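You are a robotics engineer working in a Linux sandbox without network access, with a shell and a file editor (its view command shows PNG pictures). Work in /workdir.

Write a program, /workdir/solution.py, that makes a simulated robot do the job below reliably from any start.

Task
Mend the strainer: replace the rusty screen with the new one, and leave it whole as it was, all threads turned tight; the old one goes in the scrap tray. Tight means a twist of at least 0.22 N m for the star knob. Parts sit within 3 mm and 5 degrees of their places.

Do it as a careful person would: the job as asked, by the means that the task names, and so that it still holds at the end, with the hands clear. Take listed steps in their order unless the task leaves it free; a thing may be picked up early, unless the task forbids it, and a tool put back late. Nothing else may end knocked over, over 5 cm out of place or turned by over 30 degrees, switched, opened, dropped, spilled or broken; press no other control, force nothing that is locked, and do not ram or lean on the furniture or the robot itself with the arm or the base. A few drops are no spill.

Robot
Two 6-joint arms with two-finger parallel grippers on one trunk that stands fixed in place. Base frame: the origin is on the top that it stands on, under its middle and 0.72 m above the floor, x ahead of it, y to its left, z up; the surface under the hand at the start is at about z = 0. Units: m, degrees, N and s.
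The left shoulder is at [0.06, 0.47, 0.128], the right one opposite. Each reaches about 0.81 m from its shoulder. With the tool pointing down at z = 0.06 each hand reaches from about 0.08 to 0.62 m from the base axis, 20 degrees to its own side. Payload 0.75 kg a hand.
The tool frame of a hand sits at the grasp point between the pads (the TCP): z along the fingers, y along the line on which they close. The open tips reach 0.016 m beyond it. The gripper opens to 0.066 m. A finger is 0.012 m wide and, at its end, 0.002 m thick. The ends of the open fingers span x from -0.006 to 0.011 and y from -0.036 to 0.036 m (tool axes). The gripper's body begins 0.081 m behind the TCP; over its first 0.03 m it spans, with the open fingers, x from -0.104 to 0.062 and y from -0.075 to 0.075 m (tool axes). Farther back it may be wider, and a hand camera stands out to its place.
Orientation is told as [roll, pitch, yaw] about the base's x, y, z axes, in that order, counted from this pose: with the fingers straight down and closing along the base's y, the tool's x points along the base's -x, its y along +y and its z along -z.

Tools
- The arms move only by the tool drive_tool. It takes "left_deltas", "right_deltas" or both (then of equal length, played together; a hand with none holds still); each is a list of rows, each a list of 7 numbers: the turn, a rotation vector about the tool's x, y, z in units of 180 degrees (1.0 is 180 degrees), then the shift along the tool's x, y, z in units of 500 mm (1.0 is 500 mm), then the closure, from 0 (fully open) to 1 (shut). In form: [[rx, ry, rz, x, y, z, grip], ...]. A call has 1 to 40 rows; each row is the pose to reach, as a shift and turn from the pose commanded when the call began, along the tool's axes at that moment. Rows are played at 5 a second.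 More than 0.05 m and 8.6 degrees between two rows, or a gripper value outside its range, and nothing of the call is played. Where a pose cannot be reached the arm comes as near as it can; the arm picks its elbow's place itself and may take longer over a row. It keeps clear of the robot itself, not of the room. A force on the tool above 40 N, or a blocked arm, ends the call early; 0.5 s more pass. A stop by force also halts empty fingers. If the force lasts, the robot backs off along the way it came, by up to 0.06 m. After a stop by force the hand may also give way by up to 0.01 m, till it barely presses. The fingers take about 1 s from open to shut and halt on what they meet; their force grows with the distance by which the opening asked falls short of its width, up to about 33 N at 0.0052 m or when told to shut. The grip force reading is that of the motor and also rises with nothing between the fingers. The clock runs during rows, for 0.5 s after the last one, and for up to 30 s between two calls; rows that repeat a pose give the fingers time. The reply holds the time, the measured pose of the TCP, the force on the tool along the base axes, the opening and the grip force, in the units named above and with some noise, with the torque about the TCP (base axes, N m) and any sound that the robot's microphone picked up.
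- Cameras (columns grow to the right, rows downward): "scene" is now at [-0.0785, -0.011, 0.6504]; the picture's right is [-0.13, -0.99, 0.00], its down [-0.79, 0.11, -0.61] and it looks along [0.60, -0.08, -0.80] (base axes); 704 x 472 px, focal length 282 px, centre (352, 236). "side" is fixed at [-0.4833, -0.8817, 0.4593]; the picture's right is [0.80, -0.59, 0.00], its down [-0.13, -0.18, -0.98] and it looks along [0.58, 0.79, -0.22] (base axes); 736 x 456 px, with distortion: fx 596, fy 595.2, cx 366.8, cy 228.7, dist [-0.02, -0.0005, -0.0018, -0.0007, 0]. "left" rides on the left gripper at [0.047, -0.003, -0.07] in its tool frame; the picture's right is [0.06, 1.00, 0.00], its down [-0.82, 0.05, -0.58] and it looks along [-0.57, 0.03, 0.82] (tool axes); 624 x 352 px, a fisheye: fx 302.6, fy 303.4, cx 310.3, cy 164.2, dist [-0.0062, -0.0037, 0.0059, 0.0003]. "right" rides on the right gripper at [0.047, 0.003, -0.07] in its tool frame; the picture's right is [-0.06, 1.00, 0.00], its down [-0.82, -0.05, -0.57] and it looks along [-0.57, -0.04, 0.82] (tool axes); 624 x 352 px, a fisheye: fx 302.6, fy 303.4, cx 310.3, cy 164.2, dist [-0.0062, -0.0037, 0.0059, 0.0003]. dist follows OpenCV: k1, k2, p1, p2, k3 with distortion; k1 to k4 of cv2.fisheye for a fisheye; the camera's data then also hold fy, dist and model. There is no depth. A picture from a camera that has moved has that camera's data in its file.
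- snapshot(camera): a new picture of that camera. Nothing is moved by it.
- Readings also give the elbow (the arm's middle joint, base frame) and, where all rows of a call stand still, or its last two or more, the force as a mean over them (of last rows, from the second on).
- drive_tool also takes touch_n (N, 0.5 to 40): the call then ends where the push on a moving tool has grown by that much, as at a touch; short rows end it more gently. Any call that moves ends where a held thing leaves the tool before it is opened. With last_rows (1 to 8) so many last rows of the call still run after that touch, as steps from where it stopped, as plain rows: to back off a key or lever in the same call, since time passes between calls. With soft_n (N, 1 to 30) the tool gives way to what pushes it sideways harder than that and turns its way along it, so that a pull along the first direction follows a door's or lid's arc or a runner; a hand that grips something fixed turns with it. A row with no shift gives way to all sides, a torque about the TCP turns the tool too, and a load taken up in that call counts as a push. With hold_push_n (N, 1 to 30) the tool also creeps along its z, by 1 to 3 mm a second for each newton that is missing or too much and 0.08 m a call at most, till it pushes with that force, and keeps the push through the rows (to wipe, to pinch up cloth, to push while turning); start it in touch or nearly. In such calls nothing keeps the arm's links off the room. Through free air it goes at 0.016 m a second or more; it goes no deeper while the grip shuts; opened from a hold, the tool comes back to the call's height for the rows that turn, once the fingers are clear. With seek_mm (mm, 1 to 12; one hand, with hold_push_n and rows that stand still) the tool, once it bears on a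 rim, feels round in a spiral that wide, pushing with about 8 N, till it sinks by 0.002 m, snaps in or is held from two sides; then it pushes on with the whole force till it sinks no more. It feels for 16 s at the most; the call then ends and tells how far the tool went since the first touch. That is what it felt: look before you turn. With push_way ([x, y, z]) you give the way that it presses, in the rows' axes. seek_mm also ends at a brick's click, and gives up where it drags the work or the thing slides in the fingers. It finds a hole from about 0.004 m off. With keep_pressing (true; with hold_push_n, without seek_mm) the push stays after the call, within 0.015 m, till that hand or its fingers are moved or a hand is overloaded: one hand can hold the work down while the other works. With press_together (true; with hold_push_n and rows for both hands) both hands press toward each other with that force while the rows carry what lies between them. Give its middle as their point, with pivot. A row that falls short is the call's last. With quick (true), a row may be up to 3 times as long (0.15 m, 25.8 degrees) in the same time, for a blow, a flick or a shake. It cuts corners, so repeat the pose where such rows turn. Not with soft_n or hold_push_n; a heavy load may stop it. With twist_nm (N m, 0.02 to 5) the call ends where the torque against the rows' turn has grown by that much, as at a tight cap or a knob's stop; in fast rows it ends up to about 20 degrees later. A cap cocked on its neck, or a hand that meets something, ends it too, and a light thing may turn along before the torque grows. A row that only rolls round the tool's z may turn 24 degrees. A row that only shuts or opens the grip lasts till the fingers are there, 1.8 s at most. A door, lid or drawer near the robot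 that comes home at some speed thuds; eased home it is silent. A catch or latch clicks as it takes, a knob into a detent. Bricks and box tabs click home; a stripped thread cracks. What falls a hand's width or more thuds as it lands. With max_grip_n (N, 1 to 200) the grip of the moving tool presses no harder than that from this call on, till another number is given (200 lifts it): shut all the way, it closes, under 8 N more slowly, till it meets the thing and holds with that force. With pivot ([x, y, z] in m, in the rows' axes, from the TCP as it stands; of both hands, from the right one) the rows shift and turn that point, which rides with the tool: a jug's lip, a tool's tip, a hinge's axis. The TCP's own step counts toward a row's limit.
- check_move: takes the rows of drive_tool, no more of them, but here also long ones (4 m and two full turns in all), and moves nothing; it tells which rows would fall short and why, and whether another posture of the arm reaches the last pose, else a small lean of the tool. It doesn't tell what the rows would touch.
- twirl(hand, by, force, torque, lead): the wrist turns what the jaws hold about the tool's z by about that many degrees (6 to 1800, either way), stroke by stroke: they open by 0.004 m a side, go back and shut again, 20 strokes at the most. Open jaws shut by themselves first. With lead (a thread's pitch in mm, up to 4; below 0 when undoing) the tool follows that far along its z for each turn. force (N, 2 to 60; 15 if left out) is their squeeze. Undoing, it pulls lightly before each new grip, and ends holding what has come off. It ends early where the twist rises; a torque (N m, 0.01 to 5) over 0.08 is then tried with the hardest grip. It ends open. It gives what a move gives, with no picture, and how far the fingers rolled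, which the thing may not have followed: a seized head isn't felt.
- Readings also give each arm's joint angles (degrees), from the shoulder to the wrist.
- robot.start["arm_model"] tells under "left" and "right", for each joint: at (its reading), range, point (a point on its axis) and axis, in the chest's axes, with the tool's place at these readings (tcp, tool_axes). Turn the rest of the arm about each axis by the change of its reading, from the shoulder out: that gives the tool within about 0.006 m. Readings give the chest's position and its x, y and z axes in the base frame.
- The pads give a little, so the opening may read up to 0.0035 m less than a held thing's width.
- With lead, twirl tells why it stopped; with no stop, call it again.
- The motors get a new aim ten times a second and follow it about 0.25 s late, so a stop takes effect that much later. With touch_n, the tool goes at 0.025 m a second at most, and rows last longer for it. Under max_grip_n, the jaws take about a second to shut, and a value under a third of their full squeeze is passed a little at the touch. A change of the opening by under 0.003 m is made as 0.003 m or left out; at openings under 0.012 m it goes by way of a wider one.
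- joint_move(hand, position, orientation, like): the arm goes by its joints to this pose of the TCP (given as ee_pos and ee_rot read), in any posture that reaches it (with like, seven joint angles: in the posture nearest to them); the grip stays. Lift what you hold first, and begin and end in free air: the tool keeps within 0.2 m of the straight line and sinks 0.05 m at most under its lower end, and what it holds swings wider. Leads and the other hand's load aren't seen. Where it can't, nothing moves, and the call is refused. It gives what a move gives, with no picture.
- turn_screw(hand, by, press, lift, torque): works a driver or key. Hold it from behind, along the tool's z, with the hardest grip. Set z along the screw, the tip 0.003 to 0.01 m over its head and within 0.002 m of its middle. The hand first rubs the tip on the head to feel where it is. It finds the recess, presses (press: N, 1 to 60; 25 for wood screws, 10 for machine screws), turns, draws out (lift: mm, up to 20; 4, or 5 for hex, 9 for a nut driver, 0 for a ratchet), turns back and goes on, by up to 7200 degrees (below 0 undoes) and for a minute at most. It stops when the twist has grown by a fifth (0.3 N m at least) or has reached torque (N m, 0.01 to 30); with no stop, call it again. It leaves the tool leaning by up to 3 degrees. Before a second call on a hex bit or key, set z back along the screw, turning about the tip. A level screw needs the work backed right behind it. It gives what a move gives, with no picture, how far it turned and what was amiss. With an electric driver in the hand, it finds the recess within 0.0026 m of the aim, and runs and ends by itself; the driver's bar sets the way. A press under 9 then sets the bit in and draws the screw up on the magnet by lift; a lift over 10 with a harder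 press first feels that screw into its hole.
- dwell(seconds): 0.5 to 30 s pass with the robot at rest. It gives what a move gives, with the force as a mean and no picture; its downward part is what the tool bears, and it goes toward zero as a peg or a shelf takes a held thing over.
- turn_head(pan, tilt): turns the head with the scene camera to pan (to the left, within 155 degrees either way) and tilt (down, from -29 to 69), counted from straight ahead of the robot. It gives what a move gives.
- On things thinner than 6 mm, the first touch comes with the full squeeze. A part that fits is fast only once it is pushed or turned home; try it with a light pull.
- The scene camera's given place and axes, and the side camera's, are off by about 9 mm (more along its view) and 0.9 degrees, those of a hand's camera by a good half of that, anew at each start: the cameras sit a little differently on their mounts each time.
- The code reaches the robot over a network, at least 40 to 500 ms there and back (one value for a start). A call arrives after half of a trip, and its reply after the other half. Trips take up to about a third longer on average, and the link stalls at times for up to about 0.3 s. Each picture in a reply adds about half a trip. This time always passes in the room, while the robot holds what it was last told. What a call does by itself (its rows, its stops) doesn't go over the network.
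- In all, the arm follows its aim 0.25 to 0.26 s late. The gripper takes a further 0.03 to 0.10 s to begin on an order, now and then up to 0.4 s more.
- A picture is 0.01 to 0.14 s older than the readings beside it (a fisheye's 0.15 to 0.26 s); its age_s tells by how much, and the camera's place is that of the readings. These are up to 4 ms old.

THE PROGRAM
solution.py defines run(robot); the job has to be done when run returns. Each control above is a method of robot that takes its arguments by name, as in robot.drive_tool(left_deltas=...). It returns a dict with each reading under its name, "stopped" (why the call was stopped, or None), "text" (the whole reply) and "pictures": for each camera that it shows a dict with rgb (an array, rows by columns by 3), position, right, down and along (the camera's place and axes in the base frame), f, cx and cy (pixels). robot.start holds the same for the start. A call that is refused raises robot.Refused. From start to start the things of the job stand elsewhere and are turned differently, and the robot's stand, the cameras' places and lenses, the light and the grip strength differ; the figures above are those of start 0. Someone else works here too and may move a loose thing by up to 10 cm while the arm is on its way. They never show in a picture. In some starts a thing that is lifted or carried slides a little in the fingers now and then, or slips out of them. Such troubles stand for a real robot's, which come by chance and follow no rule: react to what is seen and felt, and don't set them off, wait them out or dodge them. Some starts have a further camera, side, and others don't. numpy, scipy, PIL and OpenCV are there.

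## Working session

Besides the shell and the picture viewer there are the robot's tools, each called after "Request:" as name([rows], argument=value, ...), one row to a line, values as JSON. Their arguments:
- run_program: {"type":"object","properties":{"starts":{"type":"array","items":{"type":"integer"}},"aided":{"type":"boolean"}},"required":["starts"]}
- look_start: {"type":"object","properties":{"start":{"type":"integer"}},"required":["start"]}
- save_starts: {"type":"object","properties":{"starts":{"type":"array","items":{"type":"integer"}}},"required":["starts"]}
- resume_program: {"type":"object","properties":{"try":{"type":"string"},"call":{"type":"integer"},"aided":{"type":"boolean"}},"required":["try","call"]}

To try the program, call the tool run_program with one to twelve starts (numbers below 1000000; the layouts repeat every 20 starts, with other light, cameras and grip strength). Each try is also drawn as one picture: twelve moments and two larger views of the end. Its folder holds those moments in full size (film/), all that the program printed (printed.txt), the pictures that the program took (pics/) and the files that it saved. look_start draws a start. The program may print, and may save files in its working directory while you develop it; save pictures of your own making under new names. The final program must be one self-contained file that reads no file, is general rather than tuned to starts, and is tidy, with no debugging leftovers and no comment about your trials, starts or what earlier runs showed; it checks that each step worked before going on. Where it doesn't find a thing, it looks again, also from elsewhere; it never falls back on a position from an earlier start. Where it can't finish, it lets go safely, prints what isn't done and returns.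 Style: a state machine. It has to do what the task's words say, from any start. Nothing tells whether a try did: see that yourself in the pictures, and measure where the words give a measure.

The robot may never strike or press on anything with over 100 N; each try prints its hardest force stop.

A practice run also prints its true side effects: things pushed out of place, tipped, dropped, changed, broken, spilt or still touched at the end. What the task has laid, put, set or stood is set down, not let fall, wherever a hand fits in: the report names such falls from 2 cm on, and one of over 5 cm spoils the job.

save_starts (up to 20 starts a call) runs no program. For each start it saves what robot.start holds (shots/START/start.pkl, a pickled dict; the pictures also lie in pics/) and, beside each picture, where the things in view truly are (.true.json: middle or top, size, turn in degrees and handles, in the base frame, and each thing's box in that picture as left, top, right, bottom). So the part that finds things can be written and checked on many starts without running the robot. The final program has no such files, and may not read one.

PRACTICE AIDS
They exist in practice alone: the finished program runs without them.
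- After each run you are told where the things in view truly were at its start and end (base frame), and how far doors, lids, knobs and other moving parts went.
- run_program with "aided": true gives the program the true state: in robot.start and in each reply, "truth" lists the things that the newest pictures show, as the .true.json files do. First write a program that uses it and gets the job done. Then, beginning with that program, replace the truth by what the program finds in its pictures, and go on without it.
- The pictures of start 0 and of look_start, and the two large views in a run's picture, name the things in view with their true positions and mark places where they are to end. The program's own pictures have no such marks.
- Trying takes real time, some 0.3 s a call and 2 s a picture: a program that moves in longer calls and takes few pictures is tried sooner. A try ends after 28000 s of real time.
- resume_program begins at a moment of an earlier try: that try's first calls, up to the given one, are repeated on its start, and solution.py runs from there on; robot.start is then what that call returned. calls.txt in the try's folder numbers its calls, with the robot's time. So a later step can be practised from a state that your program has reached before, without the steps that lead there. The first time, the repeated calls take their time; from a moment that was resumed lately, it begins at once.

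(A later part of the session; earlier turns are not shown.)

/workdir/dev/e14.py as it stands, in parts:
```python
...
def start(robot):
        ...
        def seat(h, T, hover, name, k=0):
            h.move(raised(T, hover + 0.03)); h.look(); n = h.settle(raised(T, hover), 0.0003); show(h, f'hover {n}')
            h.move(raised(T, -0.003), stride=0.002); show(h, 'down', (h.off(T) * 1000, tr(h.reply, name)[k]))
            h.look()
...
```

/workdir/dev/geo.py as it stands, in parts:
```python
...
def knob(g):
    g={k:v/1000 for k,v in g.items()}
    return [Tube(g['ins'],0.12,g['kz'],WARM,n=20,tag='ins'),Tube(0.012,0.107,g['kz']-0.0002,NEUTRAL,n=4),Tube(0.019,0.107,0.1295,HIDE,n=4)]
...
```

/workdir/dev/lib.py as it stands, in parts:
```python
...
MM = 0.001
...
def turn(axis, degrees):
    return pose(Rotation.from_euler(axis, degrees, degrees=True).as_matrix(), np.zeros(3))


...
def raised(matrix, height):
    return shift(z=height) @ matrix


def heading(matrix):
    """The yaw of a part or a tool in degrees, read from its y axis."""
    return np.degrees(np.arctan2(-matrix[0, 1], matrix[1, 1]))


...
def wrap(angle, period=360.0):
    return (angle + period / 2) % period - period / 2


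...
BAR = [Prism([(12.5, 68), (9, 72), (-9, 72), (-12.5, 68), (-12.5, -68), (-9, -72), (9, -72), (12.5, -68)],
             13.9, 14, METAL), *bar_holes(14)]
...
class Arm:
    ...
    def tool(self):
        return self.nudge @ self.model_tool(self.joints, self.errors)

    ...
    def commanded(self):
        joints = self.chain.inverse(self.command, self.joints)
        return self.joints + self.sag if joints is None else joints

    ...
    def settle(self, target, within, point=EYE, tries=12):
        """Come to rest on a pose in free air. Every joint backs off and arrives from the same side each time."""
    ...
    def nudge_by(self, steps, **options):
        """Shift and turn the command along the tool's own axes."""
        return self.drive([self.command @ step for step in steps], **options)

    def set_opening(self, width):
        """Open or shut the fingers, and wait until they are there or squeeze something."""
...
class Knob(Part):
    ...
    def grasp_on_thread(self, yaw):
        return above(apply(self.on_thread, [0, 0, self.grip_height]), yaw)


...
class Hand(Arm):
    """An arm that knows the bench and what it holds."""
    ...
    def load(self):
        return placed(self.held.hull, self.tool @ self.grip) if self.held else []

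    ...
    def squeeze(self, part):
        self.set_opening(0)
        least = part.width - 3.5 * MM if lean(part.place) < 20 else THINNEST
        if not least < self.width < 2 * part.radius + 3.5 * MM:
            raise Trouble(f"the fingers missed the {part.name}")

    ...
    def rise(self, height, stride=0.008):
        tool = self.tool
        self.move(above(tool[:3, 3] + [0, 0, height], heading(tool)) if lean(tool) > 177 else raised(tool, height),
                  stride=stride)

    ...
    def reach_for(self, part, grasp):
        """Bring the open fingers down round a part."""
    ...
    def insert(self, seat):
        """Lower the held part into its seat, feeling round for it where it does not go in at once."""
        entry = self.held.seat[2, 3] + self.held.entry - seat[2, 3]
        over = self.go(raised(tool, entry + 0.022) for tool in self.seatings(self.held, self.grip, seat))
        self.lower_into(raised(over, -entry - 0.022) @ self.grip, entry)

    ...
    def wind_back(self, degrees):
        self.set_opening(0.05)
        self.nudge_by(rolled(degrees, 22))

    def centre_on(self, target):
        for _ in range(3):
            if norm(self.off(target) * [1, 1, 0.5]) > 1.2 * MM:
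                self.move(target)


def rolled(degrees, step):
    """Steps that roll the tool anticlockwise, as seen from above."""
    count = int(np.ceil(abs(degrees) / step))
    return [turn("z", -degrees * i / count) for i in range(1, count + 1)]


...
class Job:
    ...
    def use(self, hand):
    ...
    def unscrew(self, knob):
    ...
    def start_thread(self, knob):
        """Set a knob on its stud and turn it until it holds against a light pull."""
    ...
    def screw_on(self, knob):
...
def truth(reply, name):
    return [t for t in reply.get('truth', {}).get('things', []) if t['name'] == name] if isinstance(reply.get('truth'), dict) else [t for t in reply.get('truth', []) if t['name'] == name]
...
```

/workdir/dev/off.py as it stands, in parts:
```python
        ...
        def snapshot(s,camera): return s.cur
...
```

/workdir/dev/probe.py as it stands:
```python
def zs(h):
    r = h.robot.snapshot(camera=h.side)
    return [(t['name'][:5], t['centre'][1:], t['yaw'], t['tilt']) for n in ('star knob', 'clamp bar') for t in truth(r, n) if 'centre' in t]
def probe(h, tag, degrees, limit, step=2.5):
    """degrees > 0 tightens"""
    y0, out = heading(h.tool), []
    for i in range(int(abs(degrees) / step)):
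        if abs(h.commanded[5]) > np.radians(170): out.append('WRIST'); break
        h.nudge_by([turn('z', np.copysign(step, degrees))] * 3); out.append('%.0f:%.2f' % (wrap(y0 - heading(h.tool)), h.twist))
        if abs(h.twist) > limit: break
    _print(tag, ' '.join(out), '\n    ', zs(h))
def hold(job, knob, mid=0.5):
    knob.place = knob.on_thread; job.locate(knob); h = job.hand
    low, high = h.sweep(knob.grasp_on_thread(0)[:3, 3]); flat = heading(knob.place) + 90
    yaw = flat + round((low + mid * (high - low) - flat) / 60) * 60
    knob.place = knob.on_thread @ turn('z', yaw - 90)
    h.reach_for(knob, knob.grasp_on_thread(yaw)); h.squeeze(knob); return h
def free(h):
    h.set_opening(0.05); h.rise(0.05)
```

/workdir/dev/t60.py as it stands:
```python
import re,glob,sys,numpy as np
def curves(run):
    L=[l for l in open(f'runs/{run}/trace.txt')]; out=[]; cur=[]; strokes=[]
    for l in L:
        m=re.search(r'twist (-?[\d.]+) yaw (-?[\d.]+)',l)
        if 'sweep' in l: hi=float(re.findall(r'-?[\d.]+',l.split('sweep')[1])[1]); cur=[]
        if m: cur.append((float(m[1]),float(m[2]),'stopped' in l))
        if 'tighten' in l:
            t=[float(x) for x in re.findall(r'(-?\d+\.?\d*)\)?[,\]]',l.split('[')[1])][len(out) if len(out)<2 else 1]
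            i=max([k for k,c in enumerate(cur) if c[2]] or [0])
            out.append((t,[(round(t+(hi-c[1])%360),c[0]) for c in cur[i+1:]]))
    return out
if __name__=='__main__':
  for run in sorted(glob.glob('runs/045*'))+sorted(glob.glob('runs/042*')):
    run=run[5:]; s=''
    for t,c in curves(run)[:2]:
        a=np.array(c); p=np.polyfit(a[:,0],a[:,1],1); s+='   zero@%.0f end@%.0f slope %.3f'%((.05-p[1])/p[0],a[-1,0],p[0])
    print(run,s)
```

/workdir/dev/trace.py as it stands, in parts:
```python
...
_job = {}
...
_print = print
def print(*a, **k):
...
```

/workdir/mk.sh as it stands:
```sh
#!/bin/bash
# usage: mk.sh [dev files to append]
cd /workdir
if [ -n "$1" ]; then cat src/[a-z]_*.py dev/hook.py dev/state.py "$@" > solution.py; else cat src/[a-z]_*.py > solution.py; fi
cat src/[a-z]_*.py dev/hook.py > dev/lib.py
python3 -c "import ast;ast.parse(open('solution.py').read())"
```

```bash
cd /workdir && cat > dev/e23.py <<'E'
REPLAY = ('042_start200', 171)
def run_down(job, knob, to):
    hand, yaw, low, high = job.start_thread(knob)
    while knob.turns < to - 1:
        hand.centre_on(knob.grasp_on_thread(yaw)); hand.squeeze(knob)
        stroke = min((yaw - low - 20) // 60 * 60, to - knob.turns)
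        hand.nudge_by(rolled(-stroke, 16)); knob.turns += stroke
        _print(knob.name[:5], knob.turns, hand.twist, end='; ')
        hand.wind_back(stroke if knob.turns < to - 1 else stroke // 60 * 60)
    _print(zs(hand)); hand.centre_on(knob.grasp_on_thread(yaw)); hand.squeeze(knob); return hand
_steps_of = steps_of
def bare(job):
    h = run_down(job, job.bench.knobs[0], 2100)
    probe(h, 'bare stud from 2100', 150, .6, 4)
    probe(h, 'back', -40, 2, 4)
    free(h)
def steps_of(job): return _steps_of(job)[:4] + [('bare', partial(bare, job))]
E
./mk.sh dev/trace.py dev/probe.py dev/e23.py
```

```text
(no output)
```

Request:
resume_program(try="042_start200", call=171, aided=true)

```text
start 200: the program ran to its end; ended at 632 s after 99 calls; force stops 0; side effects: none; picture: runs/049_start200/film.png
truly, at the start (base frame, m): new screen middle [0.294, 0.132, 0.034], turned -38.0 degrees; strainer cover middle [0.2, 0.1, 0.075], turned -90.0 degrees; clamp bar middle [0.2, 0.1, 0.1], turned -90.0 degrees; star knob middle [0.2, 0.156, 0.118], turned -90.0 degrees; star knob middle [0.2, 0.044, 0.118], turned -90.0 degrees; scrap tray top [0.29, -0.125, 0.004], turned -90.0 degrees; leaflet middle [0.475, 0.19, 0.133], turned -89.0 degrees; burner cap middle [0.16, -0.26, 0.009], turned -102.0 degrees
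truly, at the end (base frame, m): new screen middle [0.294, 0.132, 0.034], turned -38.0 degrees; strainer cover middle [0.2, 0.1, 0.075], turned -90.0 degrees; clamp bar middle [0.081, 0.158, 0.007], turned -90.0 degrees; star knob middle [0.2, 0.156, 0.119], turned -166.0 degrees; star knob middle [0.303, 0.318, 0.012], turned 150.0 degrees; scrap tray top [0.29, -0.125, 0.004], turned -90.0 degrees; leaflet middle [0.475, 0.19, 0.133], turned -89.0 degrees; burner cap middle [0.16, -0.26, 0.009], turned -102.0 degrees; scrap tray middle [0.29, -0.125, 0.015], turned -90.0 degrees
left  600.0 0.01; left  900.0 0.08; left  1200.0 0.05; left  1500.0 0.05; left  1800.0 0.04; left  2100.0 0.02; [('star ', [0.156, 0.119], -136.0, 0), ('star ', [0.318, 0.012], 150.0, 0), ('clamp', [0.158, 0.007], -90.0, 0)]
bare stud from 2100 3:0.10 8:0.00 11:0.01 16:0.02 19:0.08 23:0.06 28:0.06 31:0.10 35:0.07 39:0.07 43:0.16 47:0.20 51:0.23 54:0.33 58:0.38 62:0.33 64:0.87 
     [('star ', [0.156, 0.118], 160.0, 0), ('star ', [0.318, 0.012], 150.0, 0), ('clamp', [0.158, 0.007], -90.0, 0)]
back -0:0.01 -3:-0.32 -7:-0.39 -11:-0.33 -15:-0.24 -19:-0.25 -23:-0.14 -28:-0.09 -32:-0.10 -35:-0.06 
     [('star ', [0.156, 0.119], -166.0, 0), ('star ', [0.318, 0.012], 150.0, 0), ('clamp', [0.158, 0.007], -90.0, 0)]
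calls 271 clock 631.9 real 205 cpu 35
```

```bash
cd /workdir; python3 - <<'E'
import sys,glob,numpy as np
sys.path.insert(0,'dev')
from t60 import curves
for run in sorted(glob.glob('runs/045*'))[:5]+sorted(glob.glob('runs/042*'))[:5]:
    r=run[5:]
    for t,c in curves(r)[:2]: print(r,t,' '.join('%d:%.2f'%x for x in c))
E
grep -n "twist\|sweep\|tug\|tighten\|in seat" runs/042_start200/trace.txt | sed -n '/in seat/,$p' | tail -52 | cut -c1-170 | head -34
```

```text
045_start200 2100.0 2178:0.19 2180:0.29 2182:0.34 2184:0.39 2187:0.46 2189:0.51 2191:0.56
045_start200 2100.0 2166:0.23 2168:0.23 2171:0.30 2173:0.35 2175:0.48 2178:0.51
045_start201 2100.0 2167:0.19 2169:0.34 2171:0.40 2174:0.42 2176:0.49 2178:0.52
045_start201 2100.0 2167:0.27 2169:0.34 2171:0.37 2173:0.39 2176:0.46 2178:0.58
045_start202 2100.0 2161:0.23 2163:0.21 2165:0.28 2168:0.33 2170:0.32 2172:0.45 2174:0.54
045_start202 1980.0 2071:0.16 2074:0.12 2076:0.15 2079:0.13 2081:0.14 2083:0.18 2086:0.21 2088:0.32 2091:0.33 2093:0.37 2095:0.36 2098:0.40 2100:0.43 2103:0.45 2105:0.48 2108:0.47 2110:0.49 2112:0.50
045_start203 2100.0 2161:0.16 2163:0.26 2166:0.32 2168:0.35 2170:0.40 2172:0.56 2175:0.46
045_start203 1800.0 2076:0.12 2079:0.16 2081:0.24 2084:0.19 2086:0.20 2089:0.20 2091:0.24 2093:0.36 2096:0.39 2098:0.42 2100:0.40 2103:0.40 2105:0.45 2107:0.50 2110:0.45 2112:0.51 2115:0.50
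045_start204 2100.0 2167:0.24 2169:0.29 2172:0.36 2174:0.44 2176:0.54 2178:0.59
045_start204 2100.0 2166:0.26 2169:0.37 2171:0.40 2173:0.47 2175:0.49 2178:0.56
042_start200 2100.0 2165:0.23 2168:0.31 2170:0.34 2172:0.41 2174:0.46 2177:0.51
042_start200 1800.0 2090:0.20 2092:0.18 2095:0.19 2098:0.22 2100:0.24 2102:0.28 2105:0.29 2107:0.30 2110:0.33 2112:0.31 2114:0.44 2117:0.43 2119:0.47 2122:0.45 2124:0.47 2126:0.49
042_start201 2100.0 2175:0.20 2177:0.27 2179:0.31 2182:0.43 2184:0.42 2186:0.50 2188:0.61
042_start201 1800.0 2080:0.23 2082:0.22 2085:0.29 2087:0.27 2089:0.32 2091:0.34 2094:0.39 2096:0.36 2098:0.46 2101:0.44 2104:0.47 2106:0.46 2108:0.53 2111:0.53
042_start202 2100.0 2160:0.19 2162:0.22 2165:0.25 2167:0.34 2169:0.34 2172:0.44 2174:0.46
042_start202 1980.0 2070:0.12 2073:0.09 2075:0.14 2078:0.15 2080:0.22 2082:0.21 2084:0.31 2087:0.28 2090:0.32 2092:0.37 2094:0.35 2097:0.36 2099:0.42 2102:0.46 2104:0.46
042_start203 2100.0 2162:0.20 2163:0.26 2166:0.31 2168:0.41 2170:0.46 2172:0.51
042_start203 1800.0 2086:0.15 2089:0.14 2091:0.24 2093:0.23 2096:0.26 2098:0.26 2100:0.33 2103:0.39 2105:0.33 2108:0.41 2110:0.46 2112:0.53
042_start204 2100.0 2162:0.23 2164:0.21 2167:0.29 2169:0.34 2171:0.39 2174:0.49 2176:0.50 2178:0.53
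042_start204 1800.0 2079:0.19 2081:0.14 2083:0.26 2086:0.27 2088:0.33 2091:0.28 2093:0.29 2096:0.34 2098:0.32 2100:0.44 2102:0.46 2105:0.54
149:252 t599 in seat [ 0.2 -0.3 -0.3] F [0.5, -0.7, 10.2] None
176:276 t654 in seat [-0.3  0.5  1.1] F [0.4, -0.7, 10.7] None
203:302 t714 in seat [ 0.6  0.1 -0. ] F [1.3, 2.2, 10.2] None
226:321 t758 sweep [-228.  102.]
231:328 t780 in seat [-0.6  0.6 -1.7] F [-0.4, 0.4, 9.7] None
232:331 t789 tug True [ -0.2  56.3 134. ] h161.9 l179.7
233:337 t802 twist 0.02 yaw 162.7 [ -0.7  56.2 135.3] [-1.0, 1.8, -0.9]  None
234:341 t814 twist 0.04 yaw 162.6 [  0.3  56.3 136.4] [0.0, -2.3, -0.6]  None
235:347 t828 twist 0.06 yaw 162.7 [  0.6  56.2 132.2] [0.1, -1.5, 5.4]  None
236:352 t841 twist 0.07 yaw 162.7 [  0.   56.3 134.6] [4.5, -8.3, 0.2]  None
237:357 t853 twist 0.02 yaw 163.0 [  0.1  56.4 129.5] [-1.8, 3.5, 1.4]  None
238:364 t874 twist 0.07 yaw 162.4 [  0.4  56.5 127.8] [-2.9, 3.9, 1.9]  None
239:370 t886 twist -0.22 yaw 36.9 [ -0.4  55.9 128.1] [0.1, 2.6, 3.9] stopped in row 12 (left hand): the torque grew by the amount asked; the commande None
240:371 t887 twist 0.23 yaw 36.8 [ -0.4  55.9 128.1] [-1.0, 0.9, 2.2]  None
241:372 t889 twist 0.31 yaw 34.2 [ -0.4  56.  128.1] [1.2, -3.9, 2.5]  None
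242:373 t890 twist 0.34 yaw 32.2 [ -0.4  56.  128.1] [2.5, -5.4, 2.5]  None
243:374 t891 twist 0.41 yaw 29.7 [ -0.4  56.  128.1] [0.0, -0.5, 2.7]  None
244:375 t893 twist 0.46 yaw 27.5 [ -0.4  56.  128.1] [0.8, -0.7, 0.1]  None
245:376 t894 twist 0.51 yaw 25.3 [ -0.5  56.  128.1] [0.3, -0.8, 0.2]  None
246:376 t894 tighten True 0.45999999999999996 [np.float64(2100.0), np.float64(-240.0)]
267:394 t934 sweep [-234.   96.]
279:409 t967 in seat [-1.2 -0.2  2.5] F [1.5, -2.7, 16.5] None
280:412 t977 tug True [ -1.8 -55.6 137.8] h156.5 l178.9
281:416 t988 twist 0.06 yaw 157.1 [ -0.9 -56.  135.5] [-0.7, -4.0, 2.8]  None
282:422 t1002 twist 0.02 yaw 156.7 [ -1.3 -55.6 134.5] [-0.9, -0.9, 5.2]  None
283:428 t1016 twist 0.04 yaw 156.5 [ -1.3 -55.8 134. ] [-1.0, 0.2, 5.8]  None
284:433 t1028 twist 0.1 yaw 157.2 [ -0.2 -55.9 133.3] [1.3, -4.8, -6.1]  None
285:437 t1040 twist 0.03 yaw 156.6 [ -1.  -55.6 134.3] [1.3, -5.5, 0.4]  None
286:443 t1061 twist -0.24 yaw 166.7 [ -0.6 -55.8 129.3] [-1.3, 5.5, -4.3] stopped in row 9 (left hand): the torque grew by the amount asked; the commanded None
287:444 t1062 twist 0.2 yaw 165.9 [ -0.6 -55.8 129.3] [-0.5, -2.7, 2.9]  None
288:445 t1063 twist 0.18 yaw 163.5 [ -0.6 -55.8 129.3] [-2.1, 6.0, -6.5]  None
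289:446 t1065 twist 0.19 yaw 160.7 [ -0.6 -55.8 129.3] [0.2, -2.9, 2.1]  None
290:447 t1066 twist 0.22 yaw 158.4 [ -0.6 -55.8 129.3] [-0.8, -3.6, 3.0]  None
291:448 t1067 twist 0.24 yaw 155.9 [ -0.6 -55.9 129.3] [-3.5, 6.8, -7.2]  None
```

```bash
cd /workdir && grep -n "twist\|sweep\|tug\|tighten\|in seat" runs/049_start200/trace.txt | cut -c1-170 | head -40;  grep -n "twist\|sweep\|tug\|tighten\|in seat" runs/047_start200/trace.txt | cut -c1-170 | head -12
```

```text
22:187 t468 sweep [-228.  102.]
27:197 t493 in seat [-0.6  1.2 -1.7] F [-0.8, 0.7, 11.2] None
28:200 t502 tug True [  0.1  55.9 136.6] h162.1 l178.7
29:240 t592 twist 0.1 yaw 99.0 [ -0.4  56.5 132.4] [1.1, -2.7, -3.6]  None
30:241 t593 twist 0.0 yaw 94.2 [ -0.4  56.5 132.4] [-0.8, -0.9, -5.6]  None
31:242 t595 twist 0.01 yaw 90.6 [ -0.4  56.5 132.4] [0.1, -1.9, -5.3]  None
32:243 t596 twist 0.02 yaw 86.4 [ -0.4  56.5 132.4] [0.3, -0.4, -5.8]  None
33:244 t597 twist 0.08 yaw 82.7 [ -0.4  56.5 132.4] [0.6, -2.5, -3.7]  None
34:245 t599 twist 0.06 yaw 78.6 [ -0.4  56.5 132.3] [0.5, -2.6, -1.6]  None
35:246 t600 twist 0.06 yaw 74.4 [ -0.4  56.5 132.3] [0.3, -0.4, -5.8]  None
36:247 t601 twist 0.1 yaw 70.9 [ -0.4  56.4 132.3] [1.9, -4.2, 1.3]  None
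37:248 t603 twist 0.07 yaw 66.6 [ -0.4  56.4 132.3] [0.1, -0.6, -4.7]  None
38:249 t604 twist 0.07 yaw 62.7 [ -0.4  56.4 132.3] [-1.1, -0.7, -5.7]  None
39:250 t605 twist 0.16 yaw 59.2 [ -0.4  56.4 132.3] [0.5, -1.6, -3.4]  None
40:251 t607 twist 0.2 yaw 55.1 [ -0.4  56.4 132.3] [-0.2, -0.7, -4.9]  None
41:252 t608 twist 0.23 yaw 51.0 [ -0.4  56.4 132.3] [-0.4, -0.8, -5.4]  None
42:253 t609 twist 0.33 yaw 47.8 [ -0.5  56.4 132.3] [1.0, -4.5, -2.7]  None
43:254 t611 twist 0.38 yaw 43.8 [ -0.5  56.4 132.3] [1.9, -3.7, -2.8]  None
44:255 t612 twist 0.33 yaw 39.5 [ -0.5  56.4 132.3] [-0.9, -2.4, -4.8]  None
45:256 t613 twist 0.87 yaw 38.0 [ -0.5  56.4 132.3] [-0.2, -2.6, -5.7]  None
46:258 t615 twist 0.01 yaw 38.1 [ -0.5  56.4 132.3] [0.1, -2.2, -2.9]  None
47:259 t616 twist -0.32 yaw 40.9 [ -0.7  56.4 132.4] [1.9, -1.0, -2.1]  None
48:260 t618 twist -0.39 yaw 44.6 [ -0.7  56.5 132.4] [2.7, -4.5, -0.1]  None
49:261 t619 twist -0.33 yaw 48.8 [ -0.7  56.5 132.4] [1.6, -4.5, 0.2]  None
50:262 t620 twist -0.24 yaw 52.7 [ -0.6  56.4 132.4] [-0.3, -2.4, -4.7]  None
51:263 t622 twist -0.25 yaw 57.1 [ -0.6  56.4 132.5] [0.6, 0.2, -7.1]  None
52:264 t623 twist -0.14 yaw 61.1 [ -0.5  56.4 132.4] [1.9, -5.0, -1.0]  None
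53:265 t624 twist -0.09 yaw 65.6 [ -0.5  56.4 132.5] [-1.4, 1.5, -4.7]  None
54:266 t626 twist -0.1 yaw 69.7 [ -0.5  56.4 132.5] [0.5, -1.3, -3.9]  None
55:267 t627 twist -0.06 yaw 73.4 [ -0.5  56.4 132.5] [-0.1, 1.6, -4.3]  None
22:322 t790 sweep [-228.  102.]
27:328 t809 in seat [-0.6  0.8 -1.6] F [-1.1, 1.1, 9.9] None
28:331 t818 tug True [ -1.   57.1 135.6] h162.4 l179.5
47:380 t935 sweep [-234.   96.]
52:387 t956 in seat [-0.3  0.7  2. ] F [0.3, -2.9, 15.8] None
53:390 t966 tug True [ -0.7 -55.8 136.9] h156.3 l178.7
62:434 t1064 sweep [-228.  102.]
67:441 t1079 twist 0.06 yaw -76.2 [ -0.6  57.  128.2] [-0.2, -0.9, 7.1]  None
68:442 t1080 twist 0.03 yaw -79.1 [ -0.6  57.  128.2] [-1.7, 0.3, 5.2]  None
69:443 t1081 twist 0.07 yaw -81.8 [ -0.6  57.1 128.2] [0.4, -1.0, 5.7]  None
70:444 t1083 twist 0.06 yaw -84.0 [ -0.5  57.1 128.2] [-1.6, 2.6, 3.6]  None
71:445 t1084 twist 0.04 yaw -86.6 [ -0.5  57.  128.2] [-3.5, 4.1, 3.8]  None
```

```bash
cd /workdir && cat > dev/e24.py <<'E'
REPLAY = ('049_start200', 267)
def run_down(job, knob, to):
    hand, yaw, low, high = job.start_thread(knob)
    while knob.turns < to - 1:
        hand.centre_on(knob.grasp_on_thread(yaw)); hand.squeeze(knob)
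        stroke = min((yaw - low - 20) // 60 * 60, to - knob.turns)
        hand.nudge_by(rolled(-stroke, 16)); knob.turns += stroke
        hand.wind_back(stroke if knob.turns < to - 1 else stroke // 60 * 60)
    zs(hand); hand.centre_on(knob.grasp_on_thread(yaw)); hand.squeeze(knob); return hand
def fine(h, tag, degrees, limit, step=2.5, rows=6):
    out = []
    for i in range(int(abs(degrees) / step)):
        if abs(h.commanded[5]) > np.radians(170): out.append('WRIST'); break
        h.nudge_by([turn('z', np.copysign(step, degrees))] * rows); out.append('%.0f:%.2f' % (heading(h.tool), h.twist) + ('!' if 'sound' in h.reply['text'] else ''))
        if abs(h.twist) > limit: break
    _print(tag, ' '.join(out), '\n    ', zs(h)[:2])
_steps_of = steps_of
def bare(job):
    L, R = job.bench.knobs
    h = run_down(job, L, 2100)
    probe(h, 'bare stud from 2100', 150, .6, 4)
    for i in range(10): h.nudge_by([turn('z', -4)] * 3)
    h.nudge_by(rolled(40, 8))
    h.nudge_by(rolled(-120, 6), twist_nm=.15); _print('stop', heading(h.tool), h.twist, h.reply['stopped'])
    fine(h, 'after stroke', 50, .7)
    h.nudge_by(rolled(40, 4)); fine(h, 'slow', 60, .9, 2)
    h.nudge_by(rolled(40, 4)); free(h); L.turns = 2120
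    job.unscrew(L)
    def tighten(s, t): fine(s, 'screw_on', 50, .8); return True
    Hand.tighten = tighten
    job.screw_on(L); job.screw_on(R)
def steps_of(job): return _steps_of(job)[:4] + [('bare', partial(bare, job))]
E
./mk.sh dev/trace.py dev/probe.py dev/e24.py; tail -12 runs/049_start200/calls.txt | cut -c1-60; wc -l runs/049_start200/calls.txt; python3 -c "
import pickle;l=pickle.load(open('runs/049_start200/log.pkl','rb'));print([(i,e[0]) for i,e in enumerate(l)][254:])"
```

```text
259 616.8 s drive_tool
260 618.1 s drive_tool
261 619.5 s drive_tool
262 620.8 s drive_tool
263 622.1 s drive_tool
264 623.5 s drive_tool
265 624.8 s drive_tool
266 626.1 s drive_tool
267 627.5 s drive_tool
268 627.7 s snapshot
269 629.6 s drive_tool
270 631.9 s drive_tool
270 runs/049_start200/calls.txt
[(254, 'drive_tool'), (255, 'drive_tool'), (256, 'drive_tool'), (257, 'snapshot'), (258, 'drive_tool'), (259, 'drive_tool'), (260, 'drive_tool'), (261, 'drive_tool'), (262, 'drive_tool'), (263, 'drive_tool'), (264, 'drive_tool'), (265, 'drive_tool'), (266, 'drive_tool'), (267, 'drive_tool'), (268, 'snapshot'), (269, 'drive_tool'), (270, 'drive_tool')]
```

Request:
resume_program(try="049_start200", call=267, aided=true)

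```text
start 200: the program ran to its end; ended at 1262 s after 265 calls; force stops 0; side effects: none; picture: runs/050_start200/film.png
truly, at the start (base frame, m): new screen middle [0.294, 0.132, 0.034], turned -38.0 degrees; strainer cover middle [0.2, 0.1, 0.075], turned -90.0 degrees; clamp bar middle [0.2, 0.1, 0.1], turned -90.0 degrees; star knob middle [0.2, 0.156, 0.118], turned -90.0 degrees; star knob middle [0.2, 0.044, 0.118], turned -90.0 degrees; scrap tray top [0.29, -0.125, 0.004], turned -90.0 degrees; leaflet middle [0.475, 0.19, 0.133], turned -89.0 degrees; burner cap middle [0.16, -0.26, 0.009], turned -102.0 degrees
truly, at the end (base frame, m): new screen middle [0.294, 0.132, 0.034], turned -38.0 degrees; strainer cover middle [0.2, 0.1, 0.075], turned -90.0 degrees; clamp bar middle [0.081, 0.158, 0.007], turned -90.0 degrees; star knob middle [0.2, 0.156, 0.118], turned 100.0 degrees; star knob middle [0.2, 0.044, 0.118], turned 32.0 degrees; scrap tray top [0.29, -0.125, 0.004], turned -90.0 degrees; scrap tray middle [0.29, -0.125, 0.015], turned -90.0 degrees; leaflet middle [0.475, 0.19, 0.133], turned -89.0 degrees; burner cap middle [0.16, -0.26, 0.009], turned -102.0 degrees
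bare stud from 2100 3:0.10 8:0.00 11:0.01 16:0.02 19:0.08 23:0.06 28:0.06 31:0.10 35:0.07 39:0.07 43:0.16 47:0.20 51:0.23 54:0.33 58:0.38 62:0.33 64:0.87 
     [('star ', [0.156, 0.118], 160.0, 0), ('star ', [0.318, 0.012], 150.0, 0), ('clamp', [0.158, 0.007], -90.0, 0)]
stop 52.630002720841695 -0.22 stopped in row 11 (left hand): the torque grew by the amount asked; the commanded pose is now the measured one
after stroke 52:0.23 50:0.25 47:0.34 45:0.28 42:0.31 40:0.33 39:0.75 
     [('star ', [0.156, 0.118], 161.0, 0), ('star ', [0.318, 0.012], 150.0, 0)]
slow 74:0.04 73:0.09 70:0.03 69:0.05 66:0.05 65:0.11 63:0.08 61:0.18 59:0.19 57:0.21 55:0.23 53:0.29 51:0.31 50:0.31 48:0.32 45:0.29 44:0.37 42:0.34 39:0.32 39:0.76 38:0.93 
     [('star ', [0.156, 0.118], 161.0, 0), ('star ', [0.318, 0.012], 150.0, 0)]
screw_on 50:0.22 47:0.31 45:0.32 43:0.33 40:0.36 38:0.56 37:0.95 
     [('star ', [0.156, 0.118], 100.0, 0), ('star ', [0.318, 0.012], 150.0, 0)]
screw_on 44:0.24 41:0.26 39:0.27 37:0.34 34:0.34 31:0.36 30:0.70 28:0.73 25:0.66 23:0.69 20:0.64 17:0.61 14:0.36 11:0.30 8:0.15 5:0.10 2:0.12 0:0.17 -2:0.27 -5:0.32 
     [('star ', [0.156, 0.118], 100.0, 0), ('star ', [0.044, 0.118], 32.0, 0)]
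calls 533 clock 1262.0 real 562 cpu 48
```

```bash
cd /workdir
cat > dev/e25.py <<'E'
def run_down(job, knob, to):
    hand, yaw, low, high = job.start_thread(knob)
    while knob.turns < to - 1:
        hand.centre_on(knob.grasp_on_thread(yaw)); hand.squeeze(knob)
        stroke = min((yaw - low - 20) // 60 * 60, to - knob.turns)
        hand.nudge_by(rolled(-stroke, 16)); knob.turns += stroke
        hand.wind_back(stroke if knob.turns < to - 1 else stroke // 60 * 60)
    hand.settle(raised(knob.grasp_on_thread(yaw), -.004), MM); hand.squeeze(knob); return hand
def fine(h, tag, knob, degrees, limit, step=2.5, rows=6):
    out, y0 = [], heading(h.tool)
    for i in range(int(abs(degrees) / step)):
        if abs(h.commanded[5]) > np.radians(170): out.append('WRIST'); break
        h.nudge_by([turn('z', np.copysign(step, degrees))] * rows); tw = h.twist
        k = [t for t in truth(h.robot.snapshot(camera=h.side), 'star knob') if abs(t['centre'][1] - _job['c'][1] - knob.seat[1, 3]) < .01 and t['centre'][2] > .1]
        out.append('%.0f:%.2f' % (knob.turns + wrap(y0 - heading(h.tool)), tw) + ('(%d,%d)' % (k[0]['yaw'], round(k[0]['centre'][2] * 1000) - 110) if k else ''))
        if abs(tw) > limit: break
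    knob.turns += wrap(y0 - heading(h.tool))
    _print(tag, 'z %.1f' % (h.tool[2, 3] * 1e3), ' '.join(out))
_steps_of = steps_of
def first(job):
    L, R = job.bench.knobs; _job['c'] = np.array([.2, .1, 0])
    h = run_down(job, L, 2100); h.nudge_by(rolled(-20, 5)); L.turns += 20
    fine(h, 'on', L, 90, 1.0); fine(h, 'back', L, -70, 2, 4); free(h)
def untouched(job):
    L, R = job.bench.knobs; _job['c'] = np.array([.2, .1, 0]); job.use(job.hands[0])
    L.grip_height -= .004; h = hold(job, L); L.turns = 0
    fine(h, 'undo', L, -40, 2); fine(h, 'on', L, 80, 1.0); free(h)
MODE = {}
def steps_of(job): return _steps_of(job)[:MODE['n']] + [('exp', partial(MODE['f'], job))]
_traced = run
def run(robot):
    global REPLAY
    c = robot.start['clock']
    REPLAY, MODE['n'], MODE['f'] = ((None, 0), 1, untouched) if c < 1 else (('042_start200', 171), 4, first) if c < 500 else (('042_start200', 305), 9, first)
    _traced(robot)
E
./mk.sh dev/trace.py dev/probe.py dev/e25.py
```

```text
(no output)
```

Request:
resume_program(try="042_start200", call=171, aided=true)

```text
start 200: the program ran to its end; ended at 707 s after 169 calls; force stops 0; side effects: none; picture: runs/051_start200/film.png
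truly, at the start (base frame, m): new screen middle [0.294, 0.132, 0.034], turned -38.0 degrees; strainer cover middle [0.2, 0.1, 0.075], turned -90.0 degrees; clamp bar middle [0.2, 0.1, 0.1], turned -90.0 degrees; star knob middle [0.2, 0.156, 0.118], turned -90.0 degrees; star knob middle [0.2, 0.044, 0.118], turned -90.0 degrees; scrap tray top [0.29, -0.125, 0.004], turned -90.0 degrees; leaflet middle [0.475, 0.19, 0.133], turned -89.0 degrees; burner cap middle [0.16, -0.26, 0.009], turned -102.0 degrees
truly, at the end (base frame, m): new screen middle [0.294, 0.132, 0.034], turned -38.0 degrees; strainer cover middle [0.2, 0.1, 0.075], turned -90.0 degrees; clamp bar middle [0.081, 0.158, 0.007], turned -90.0 degrees; star knob middle [0.2, 0.156, 0.119], turned -142.0 degrees; star knob middle [0.303, 0.318, 0.012], turned 150.0 degrees; scrap tray top [0.29, -0.125, 0.004], turned -90.0 degrees; leaflet middle [0.475, 0.19, 0.133], turned -89.0 degrees; burner cap middle [0.16, -0.26, 0.009], turned -102.0 degrees; scrap tray middle [0.29, -0.125, 0.015], turned -90.0 degrees
on z 124.8 2123:0.03(-160,9) 2125:0.07(-162,9) 2128:0.05(-165,9) 2130:0.12(-167,9) 2133:0.07(-169,9) 2135:0.08(-172,9) 2137:0.13(-174,9) 2140:0.10(-177,8) 2142:0.19(-179,8) 2145:0.21(179,8) 2147:0.18(176,8) 2150:0.24(173,8) 2152:0.31(171,8) 2154:0.33(169,8) 2157:0.33(167,8) 2159:0.36(164,8) 2162:0.35(162,8) 2163:0.49(160,8) 2165:0.74(160,8) 2167:0.86(160,8) 2170:0.79(160,8) 2172:0.75(160,8) 2175:0.68(160,8) 2178:0.69(160,8) 2180:0.68(160,8) 2183:0.69(160,8) 2184:0.93(160,8) 2187:0.93(160,8) 2193:0.12(160,8) 2194:0.39(160,8) 2197:0.21(160,8) 2200:0.32(160,8) 2202:0.38(160,8) 2204:0.48(160,8) 2206:0.56(160,8) 2208:0.71(160,8)
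back z 124.8 2208:-0.11(160,8) 2204:-0.25(163,8) 2200:-0.22(167,8) 2196:-0.21(171,8) 2192:-0.17(175,8) 2188:-0.06(179,8) 2184:-0.04(-177,8) 2180:-0.05(-173,9) 2175:-0.04(-169,9) 2172:-0.09(-165,9) 2168:-0.10(-161,9) 2163:-0.06(-157,9) 2159:-0.08(-153,9) 2156:-0.09(-149,9) 2152:-0.11(-146,9) 2148:-0.10(-142,9) 2144:-0.13(-138,9)
calls 341 clock 706.6 real 316 cpu 34
```

Request:
resume_program(try="042_start200", call=305, aided=true)

```text
start 200: the program ran to its end; ended at 1033 s after 171 calls; force stops 0; side effects: none; picture: runs/052_start200/film.png
truly, at the start (base frame, m): new screen middle [0.294, 0.132, 0.034], turned -38.0 degrees; strainer cover middle [0.2, 0.1, 0.075], turned -90.0 degrees; clamp bar middle [0.2, 0.1, 0.1], turned -90.0 degrees; star knob middle [0.2, 0.156, 0.118], turned -90.0 degrees; star knob middle [0.2, 0.044, 0.118], turned -90.0 degrees; scrap tray top [0.29, -0.125, 0.004], turned -90.0 degrees; leaflet middle [0.475, 0.19, 0.133], turned -89.0 degrees; burner cap middle [0.16, -0.26, 0.009], turned -102.0 degrees
truly, at the end (base frame, m): strainer cover middle [0.2, 0.099, 0.075], turned -90.0 degrees; clamp bar middle [0.2, 0.099, 0.1], turned -90.0 degrees; star knob middle [0.2, 0.156, 0.118], turned 49.0 degrees; star knob middle [0.303, 0.318, 0.012], turned 150.0 degrees; rusty screen middle [0.291, -0.124, 0.038], turned -107.0 degrees; scrap tray top [0.29, -0.125, 0.004], turned -90.0 degrees; leaflet middle [0.475, 0.19, 0.133], turned -89.0 degrees; scrap tray middle [0.29, -0.125, 0.015], turned -90.0 degrees; burner cap middle [0.16, -0.26, 0.009], turned -102.0 degrees
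on z 125.4 2123:0.03(81,9) 2125:0.05(78,9) 2128:0.09(76,9) 2130:0.04(73,9) 2133:0.05(71,9) 2135:0.10(69,9) 2138:0.06(66,9) 2140:0.09(64,9) 2143:0.00(61,8) 2145:0.07(59,8) 2148:0.04(56,8) 2150:0.02(53,8) 2153:0.08(51,8) 2155:0.07(48,8) 2157:0.09(46,8) 2160:0.11(43,8) 2163:0.16(41,8) 2165:0.18(38,8) 2167:0.21(36,8) 2169:0.33(34,8) 2172:0.30(32,8) 2174:0.29(30,8) 2176:0.45(28,8) 2179:0.34(26,8) 2181:0.50(24,8) 2183:0.59(22,8) 2185:0.63(20,8) 2188:0.65(19,8) 2190:0.68(17,8) 2193:0.70(16,8) 2195:0.60(15,8) 2198:0.68(14,8) 2200:0.67(13,8) 2203:0.67(12,8) 2206:0.67(11,8) 2208:0.75(11,8)
back z 125.2 2208:-0.14(10,8) 2204:-0.22(11,8) 2200:-0.20(11,8) 2195:-0.05(11,8) 2192:-0.27(11,8) 2189:-0.48(12,8) 2185:-0.66(13,8) 2181:-0.56(15,8) 2177:-0.62(17,8) 2173:-0.52(19,8) 2169:-0.46(24,8) 2165:-0.40(28,8) 2160:-0.25(32,8) 2156:-0.20(37,8) 2151:-0.09(41,8) 2147:-0.12(45,8) 2143:-0.09(49,8)
calls 477 clock 1033.4 real 394 cpu 65
```

Request:
run_program(starts=[200], aided=true)

```text
start 200: the program ran to its end; ended at 192 s after 127 calls; force stops 0; side effects: none; picture: runs/053_start200/film.png
truly, at the start (base frame, m): new screen middle [0.294, 0.132, 0.034], turned -38.0 degrees; strainer cover middle [0.2, 0.1, 0.075], turned -90.0 degrees; clamp bar middle [0.2, 0.1, 0.1], turned -90.0 degrees; star knob middle [0.2, 0.156, 0.118], turned -90.0 degrees; star knob middle [0.2, 0.044, 0.118], turned -90.0 degrees; scrap tray top [0.29, -0.125, 0.004], turned -90.0 degrees; leaflet middle [0.475, 0.19, 0.133], turned -89.0 degrees; burner cap middle [0.16, -0.26, 0.009], turned -102.0 degrees
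truly, at the end (base frame, m): new screen middle [0.294, 0.132, 0.034], turned -38.0 degrees; strainer cover middle [0.2, 0.1, 0.075], turned -90.0 degrees; clamp bar middle [0.2, 0.1, 0.1], turned -90.0 degrees; star knob middle [0.2, 0.156, 0.118], turned -120.0 degrees; star knob middle [0.2, 0.044, 0.118], turned -90.0 degrees; scrap tray top [0.29, -0.125, 0.004], turned -90.0 degrees; leaflet middle [0.475, 0.19, 0.133], turned -89.0 degrees; burner cap middle [0.16, -0.26, 0.009], turned -102.0 degrees; scrap tray middle [0.29, -0.125, 0.015], turned -90.0 degrees
undo z 124.7 -1:-0.16(-89,8) -4:-0.17(-86,8) -6:-0.14(-84,8) -10:-0.07(-80,8) -11:-0.08(-79,8) -14:-0.07(-76,8) -17:-0.09(-73,8) -19:-0.08(-71,8) -22:-0.03(-68,8) -24:-0.12(-66,8) -27:-0.10(-63,8) -29:-0.11(-61,9) -32:-0.10(-58,9) -34:-0.06(-56,9) -37:0.02(-53,9) -39:-0.08(-51,9)
on z 124.2 -37:0.03(-53,9) -35:0.04(-55,9) -33:0.07(-57,9) -30:0.06(-60,9) -28:0.09(-62,8) -25:0.04(-65,8) -23:0.12(-67,8) -20:0.10(-70,8) -18:0.08(-72,8) -15:0.08(-74,8) -13:0.10(-77,8) -10:0.06(-80,8) -8:0.14(-82,8) -6:0.21(-84,8) -3:0.18(-87,8) -1:0.28(-88,8) 2:0.29(-91,8) 4:0.35(-93,8) 6:0.32(-95,8) 8:0.45(-97,8) 10:0.48(-99,8) 13:0.49(-101,8) 15:0.59(-103,8) 17:0.64(-105,8) 20:0.69(-107,8) 22:0.79(-108,8) 25:0.76(-111,8) 27:0.86(-112,8) 29:0.80(-113,8) 31:0.89(-115,8) 34:0.97(-117,8) 36:0.99(-119,8)
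calls 128 clock 191.7 real 265 cpu 22
```

```bash
cd /workdir
cat > dev/e26.py <<'E'
REPLAY = ('042_start200', 305)
def tyaw(h, knob):
    k = [t for t in truth(h.robot.snapshot(camera=h.side), 'star knob') if abs(t['centre'][1] - .1 - knob.seat[1, 3]) < .01 and t['centre'][2] > .1]
    return k[0]['yaw']
def count(h, knob):
    y = tyaw(h, knob); knob.turns += wrap(knob.y - y); knob.y = y; return knob.turns
def run_down(job, knob, to):
    hand, yaw, low, high = job.start_thread(knob)
    while knob.turns < to - 1:
        hand.centre_on(knob.grasp_on_thread(yaw)); hand.squeeze(knob)
        stroke = min((yaw - low - 20) // 60 * 60, to - knob.turns)
        hand.nudge_by(rolled(-stroke, 16)); knob.turns += stroke
        hand.wind_back(stroke if knob.turns < to - 1 else 0)
    knob.y = tyaw(hand, knob); knob.place = knob.on_thread; hand.rise(.05)
def hold(job, knob):
    h = job.hand; low, high = h.sweep(knob.grasp_on_thread(0)[:3, 3]); flat = knob.y + 90
    yaw = flat + round((low + .5 * (high - low) - flat) / 60) * 60
    knob.place = knob.on_thread @ turn('z', yaw - 90)
    h.reach_for(knob, raised(knob.grasp_on_thread(yaw), -.002)); h.squeeze(knob); return h
def to(h, knob, c):
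    for _ in range(3):
        d = c - count(h, knob)
        if abs(d) < 1.5: break
        h.nudge_by(rolled(-d, 4))
def sweep(h, knob, other, limit, step):
    out, c0, y0 = [], count(h, knob), heading(h.tool)
    for i in range(40):
        if abs(h.commanded[5]) > np.radians(168): out.append('WRIST'); break
        h.nudge_by([turn('z', step)] * 2); out.append('%.0f:%.2f' % (c0 + wrap(y0 - heading(h.tool)) - 2000, h.twist))
        if h.twist > limit: break
    _print(knob.name[:5], 'other %.0f |' % (other.turns - 2000), ' '.join(out), '| true %.0f' % (count(h, knob) - 2000))
def experiment(job):
    L, R = job.bench.knobs
    run_down(job, L, 2100); h = hold(job, L); to(h, L, 2145); sweep(h, L, R, .4, 2); to(h, L, 2070); free(h)
    run_down(job, R, 2100); h = hold(job, R); to(h, R, 2145); sweep(h, R, L, .4, 2); to(h, R, 2080); free(h)
    for l, r in ((2150, 2135), (2156, 2120), (2162, 2105), (2168, 2090)):
        h = hold(job, L); to(h, L, l); free(h)
        h = hold(job, R); to(h, R, r); sweep(h, R, L, .8, 3.5); h.set_opening(.05); h.squeeze(R); to(h, R, r); free(h)
        h = hold(job, L); sweep(h, L, R, .7, 2); to(h, L, l); free(h)
_steps_of = steps_of
def steps_of(job): return _steps_of(job)[:9] + [('exp', partial(experiment, job))]
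E
sed -n '/^def free/,$p' dev/probe.py > dev/free.py; ./mk.sh dev/trace.py dev/free.py dev/e26.py
```

```text
(no output)
```

Request:
resume_program(try="042_start200", call=305, aided=true)

```text
start 200: the program ran to its end; ended at 1771 s after 663 calls; force stops 0; side effects: none; picture: runs/054_start200/film.png
truly, at the start (base frame, m): new screen middle [0.294, 0.132, 0.034], turned -38.0 degrees; strainer cover middle [0.2, 0.1, 0.075], turned -90.0 degrees; clamp bar middle [0.2, 0.1, 0.1], turned -90.0 degrees; star knob middle [0.2, 0.156, 0.118], turned -90.0 degrees; star knob middle [0.2, 0.044, 0.118], turned -90.0 degrees; scrap tray top [0.29, -0.125, 0.004], turned -90.0 degrees; leaflet middle [0.475, 0.19, 0.133], turned -89.0 degrees; burner cap middle [0.16, -0.26, 0.009], turned -102.0 degrees
truly, at the end (base frame, m): strainer cover middle [0.2, 0.101, 0.075], turned -86.0 degrees; clamp bar middle [0.199, 0.099, 0.1], turned -89.0 degrees; star knob middle [0.2, 0.156, 0.118], turned 36.0 degrees; star knob middle [0.2, 0.044, 0.119], turned 47.0 degrees; rusty screen middle [0.291, -0.124, 0.038], turned -107.0 degrees; scrap tray top [0.29, -0.125, 0.004], turned -90.0 degrees; leaflet middle [0.475, 0.19, 0.133], turned -89.0 degrees; scrap tray middle [0.29, -0.125, 0.015], turned -90.0 degrees; burner cap middle [0.16, -0.26, 0.009], turned -102.0 degrees
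0.37 218:0.36 220:0.33 222:0.23 224:0.17 | true 214
right other 150 | 139:0.08 142:0.12 146:0.10 149:0.13 152:0.21 156:0.16 159:0.24 163:0.24 166:0.18 169:0.27 173:0.32 176:0.35 179:0.38 184:0.07 187:0.15 191:0.08 194:0.15 198:0.16 201:0.21 204:0.26 207:0.38 211:0.49 214:0.49 217:0.56 221:0.62 WRIST | true 190
left  other 135 | 151:0.22 153:0.23 155:0.28 157:0.32 158:0.36 160:0.34 162:0.35 165:0.33 167:0.24 169:0.24 172:0.05 174:0.07 176:0.03 177:0.11 180:0.01 182:-0.02 184:0.01 186:0.01 187:0.15 189:0.31 190:0.42 192:0.55 194:0.48 195:0.62 197:0.61 199:0.66 201:0.70 203:0.75 | true 171
right other 156 | 123:0.04 127:0.06 130:0.09 134:0.11 137:0.12 141:0.18 144:0.16 148:0.20 151:0.20 154:0.19 158:0.27 161:0.31 164:0.30 168:0.35 171:0.38 175:0.41 178:0.43 181:0.44 185:0.35 190:0.08 193:0.25 196:0.20 200:0.11 204:0.04 208:-0.03 210:0.29 213:0.51 216:0.55 219:0.66 222:0.71 226:0.77 229:0.83 | true 196
left  other 120 | 157:0.21 159:0.28 160:0.33 162:0.38 164:0.40 166:0.36 168:0.45 170:0.36 173:0.31 174:0.34 178:-0.01 179:0.06 181:0.20 183:0.31 186:0.03 188:0.09 190:0.07 191:0.08 194:0.02 195:0.25 196:0.40 198:0.57 199:0.60 202:0.63 203:0.61 205:0.69 207:0.71 | true 176
right other 161 | 108:0.09 111:0.09 114:0.10 118:0.12 121:0.10 125:0.10 128:0.09 131:0.17 135:0.17 138:0.15 142:0.23 145:0.26 149:0.27 152:0.30 156:0.31 159:0.33 162:0.37 166:0.40 169:0.40 174:0.11 177:0.09 181:0.03 185:0.06 188:0.11 191:0.08 195:0.12 197:0.32 201:0.40 204:0.49 207:0.50 210:0.53 214:0.51 217:0.62 220:0.61 224:0.61 227:0.64 231:0.66 235:0.46 237:0.82 | true 191
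left  other 105 | 161:0.24 162:0.29 165:0.33 166:0.37 168:0.38 170:0.33 173:0.30 175:0.28 177:0.30 180:0.03 182:0.02 184:0.07 186:0.03 187:0.01 190:0.05 192:0.01 193:0.05 195:0.15 197:0.30 198:0.36 200:0.48 202:0.45 204:0.48 206:0.51 207:0.60 209:0.66 211:0.72 | true 179
right other 168 | 94:0.03 97:0.06 101:0.09 104:0.07 108:0.09 111:0.09 114:0.10 118:0.15 121:0.13 125:0.15 128:0.16 131:0.24 135:0.25 138:0.24 142:0.29 145:0.31 148:0.29 152:0.37 156:0.39 159:0.43 162:0.38 166:0.26 171:0.05 174:0.00 178:0.03 181:0.16 184:0.19 187:0.19 190:0.29 193:0.46 197:0.47 200:0.48 203:0.53 207:0.48 210:0.52 214:0.57 217:0.62 220:0.68 224:0.62 227:0.64 | true 186
left  other 90 | 167:0.34 169:0.38 171:0.34 174:0.36 176:0.30 178:0.27 180:0.24 183:0.04 184:0.09 187:0.09 189:0.07 190:0.09 193:0.01 195:0.02 197:-0.03 198:0.22 200:0.34 201:0.43 203:0.46 205:0.54 207:0.52 208:0.63 210:0.73 | true 180
calls 969 clock 1770.8 real 1214 cpu 72
```

```bash
cd /workdir && head -2 runs/054_start200/printed.txt | cut -c1-700; grep -n "in seat\|tug" runs/054_start200/trace.txt | cut -c1-120
```

```text
left  other -2240 | 147:0.06 149:0.10 151:0.09 153:0.08 155:0.13 157:0.12 158:0.21 160:0.18 162:0.24 164:0.27 166:0.32 168:0.37 170:0.35 172:0.38 174:0.40 176:0.41 | true 172
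right other 70 | 147:0.04 149:0.03 151:0.03 153:0.09 155:0.06 157:0.04 159:0.08 161:0.04 163:0.04 165:0.02 167:0.03 169:0.09 171:0.05 173:0.09 175:0.05 177:0.06 179:0.06 181:0.02 183:0.11 185:0.07 187:0.05 189:0.07 191:0.09 193:0.07 195:0.07 197:0.06 199:0.13 200:0.12 202:0.14 204:0.17 206:0.23 208:0.24 210:0.30 212:0.39 214:0.35 216:0.37 218:0.36 220:0.33 222:0.23 224:0.17 | true 214
27:337 t830 in seat [-0.1  1.3 -1.4] F [0.6, 0.5, 9.9] None
28:340 t839 tug True [ -2.   57.  137.2] h162.1 l179.2
57:439 t1041 in seat [ 0.1 -0.1  1.9] F [0.8, -3.2, 14.3] None
58:442 t1050 tug True [  0.2 -56.  134.9] h156.4 l179.7
```

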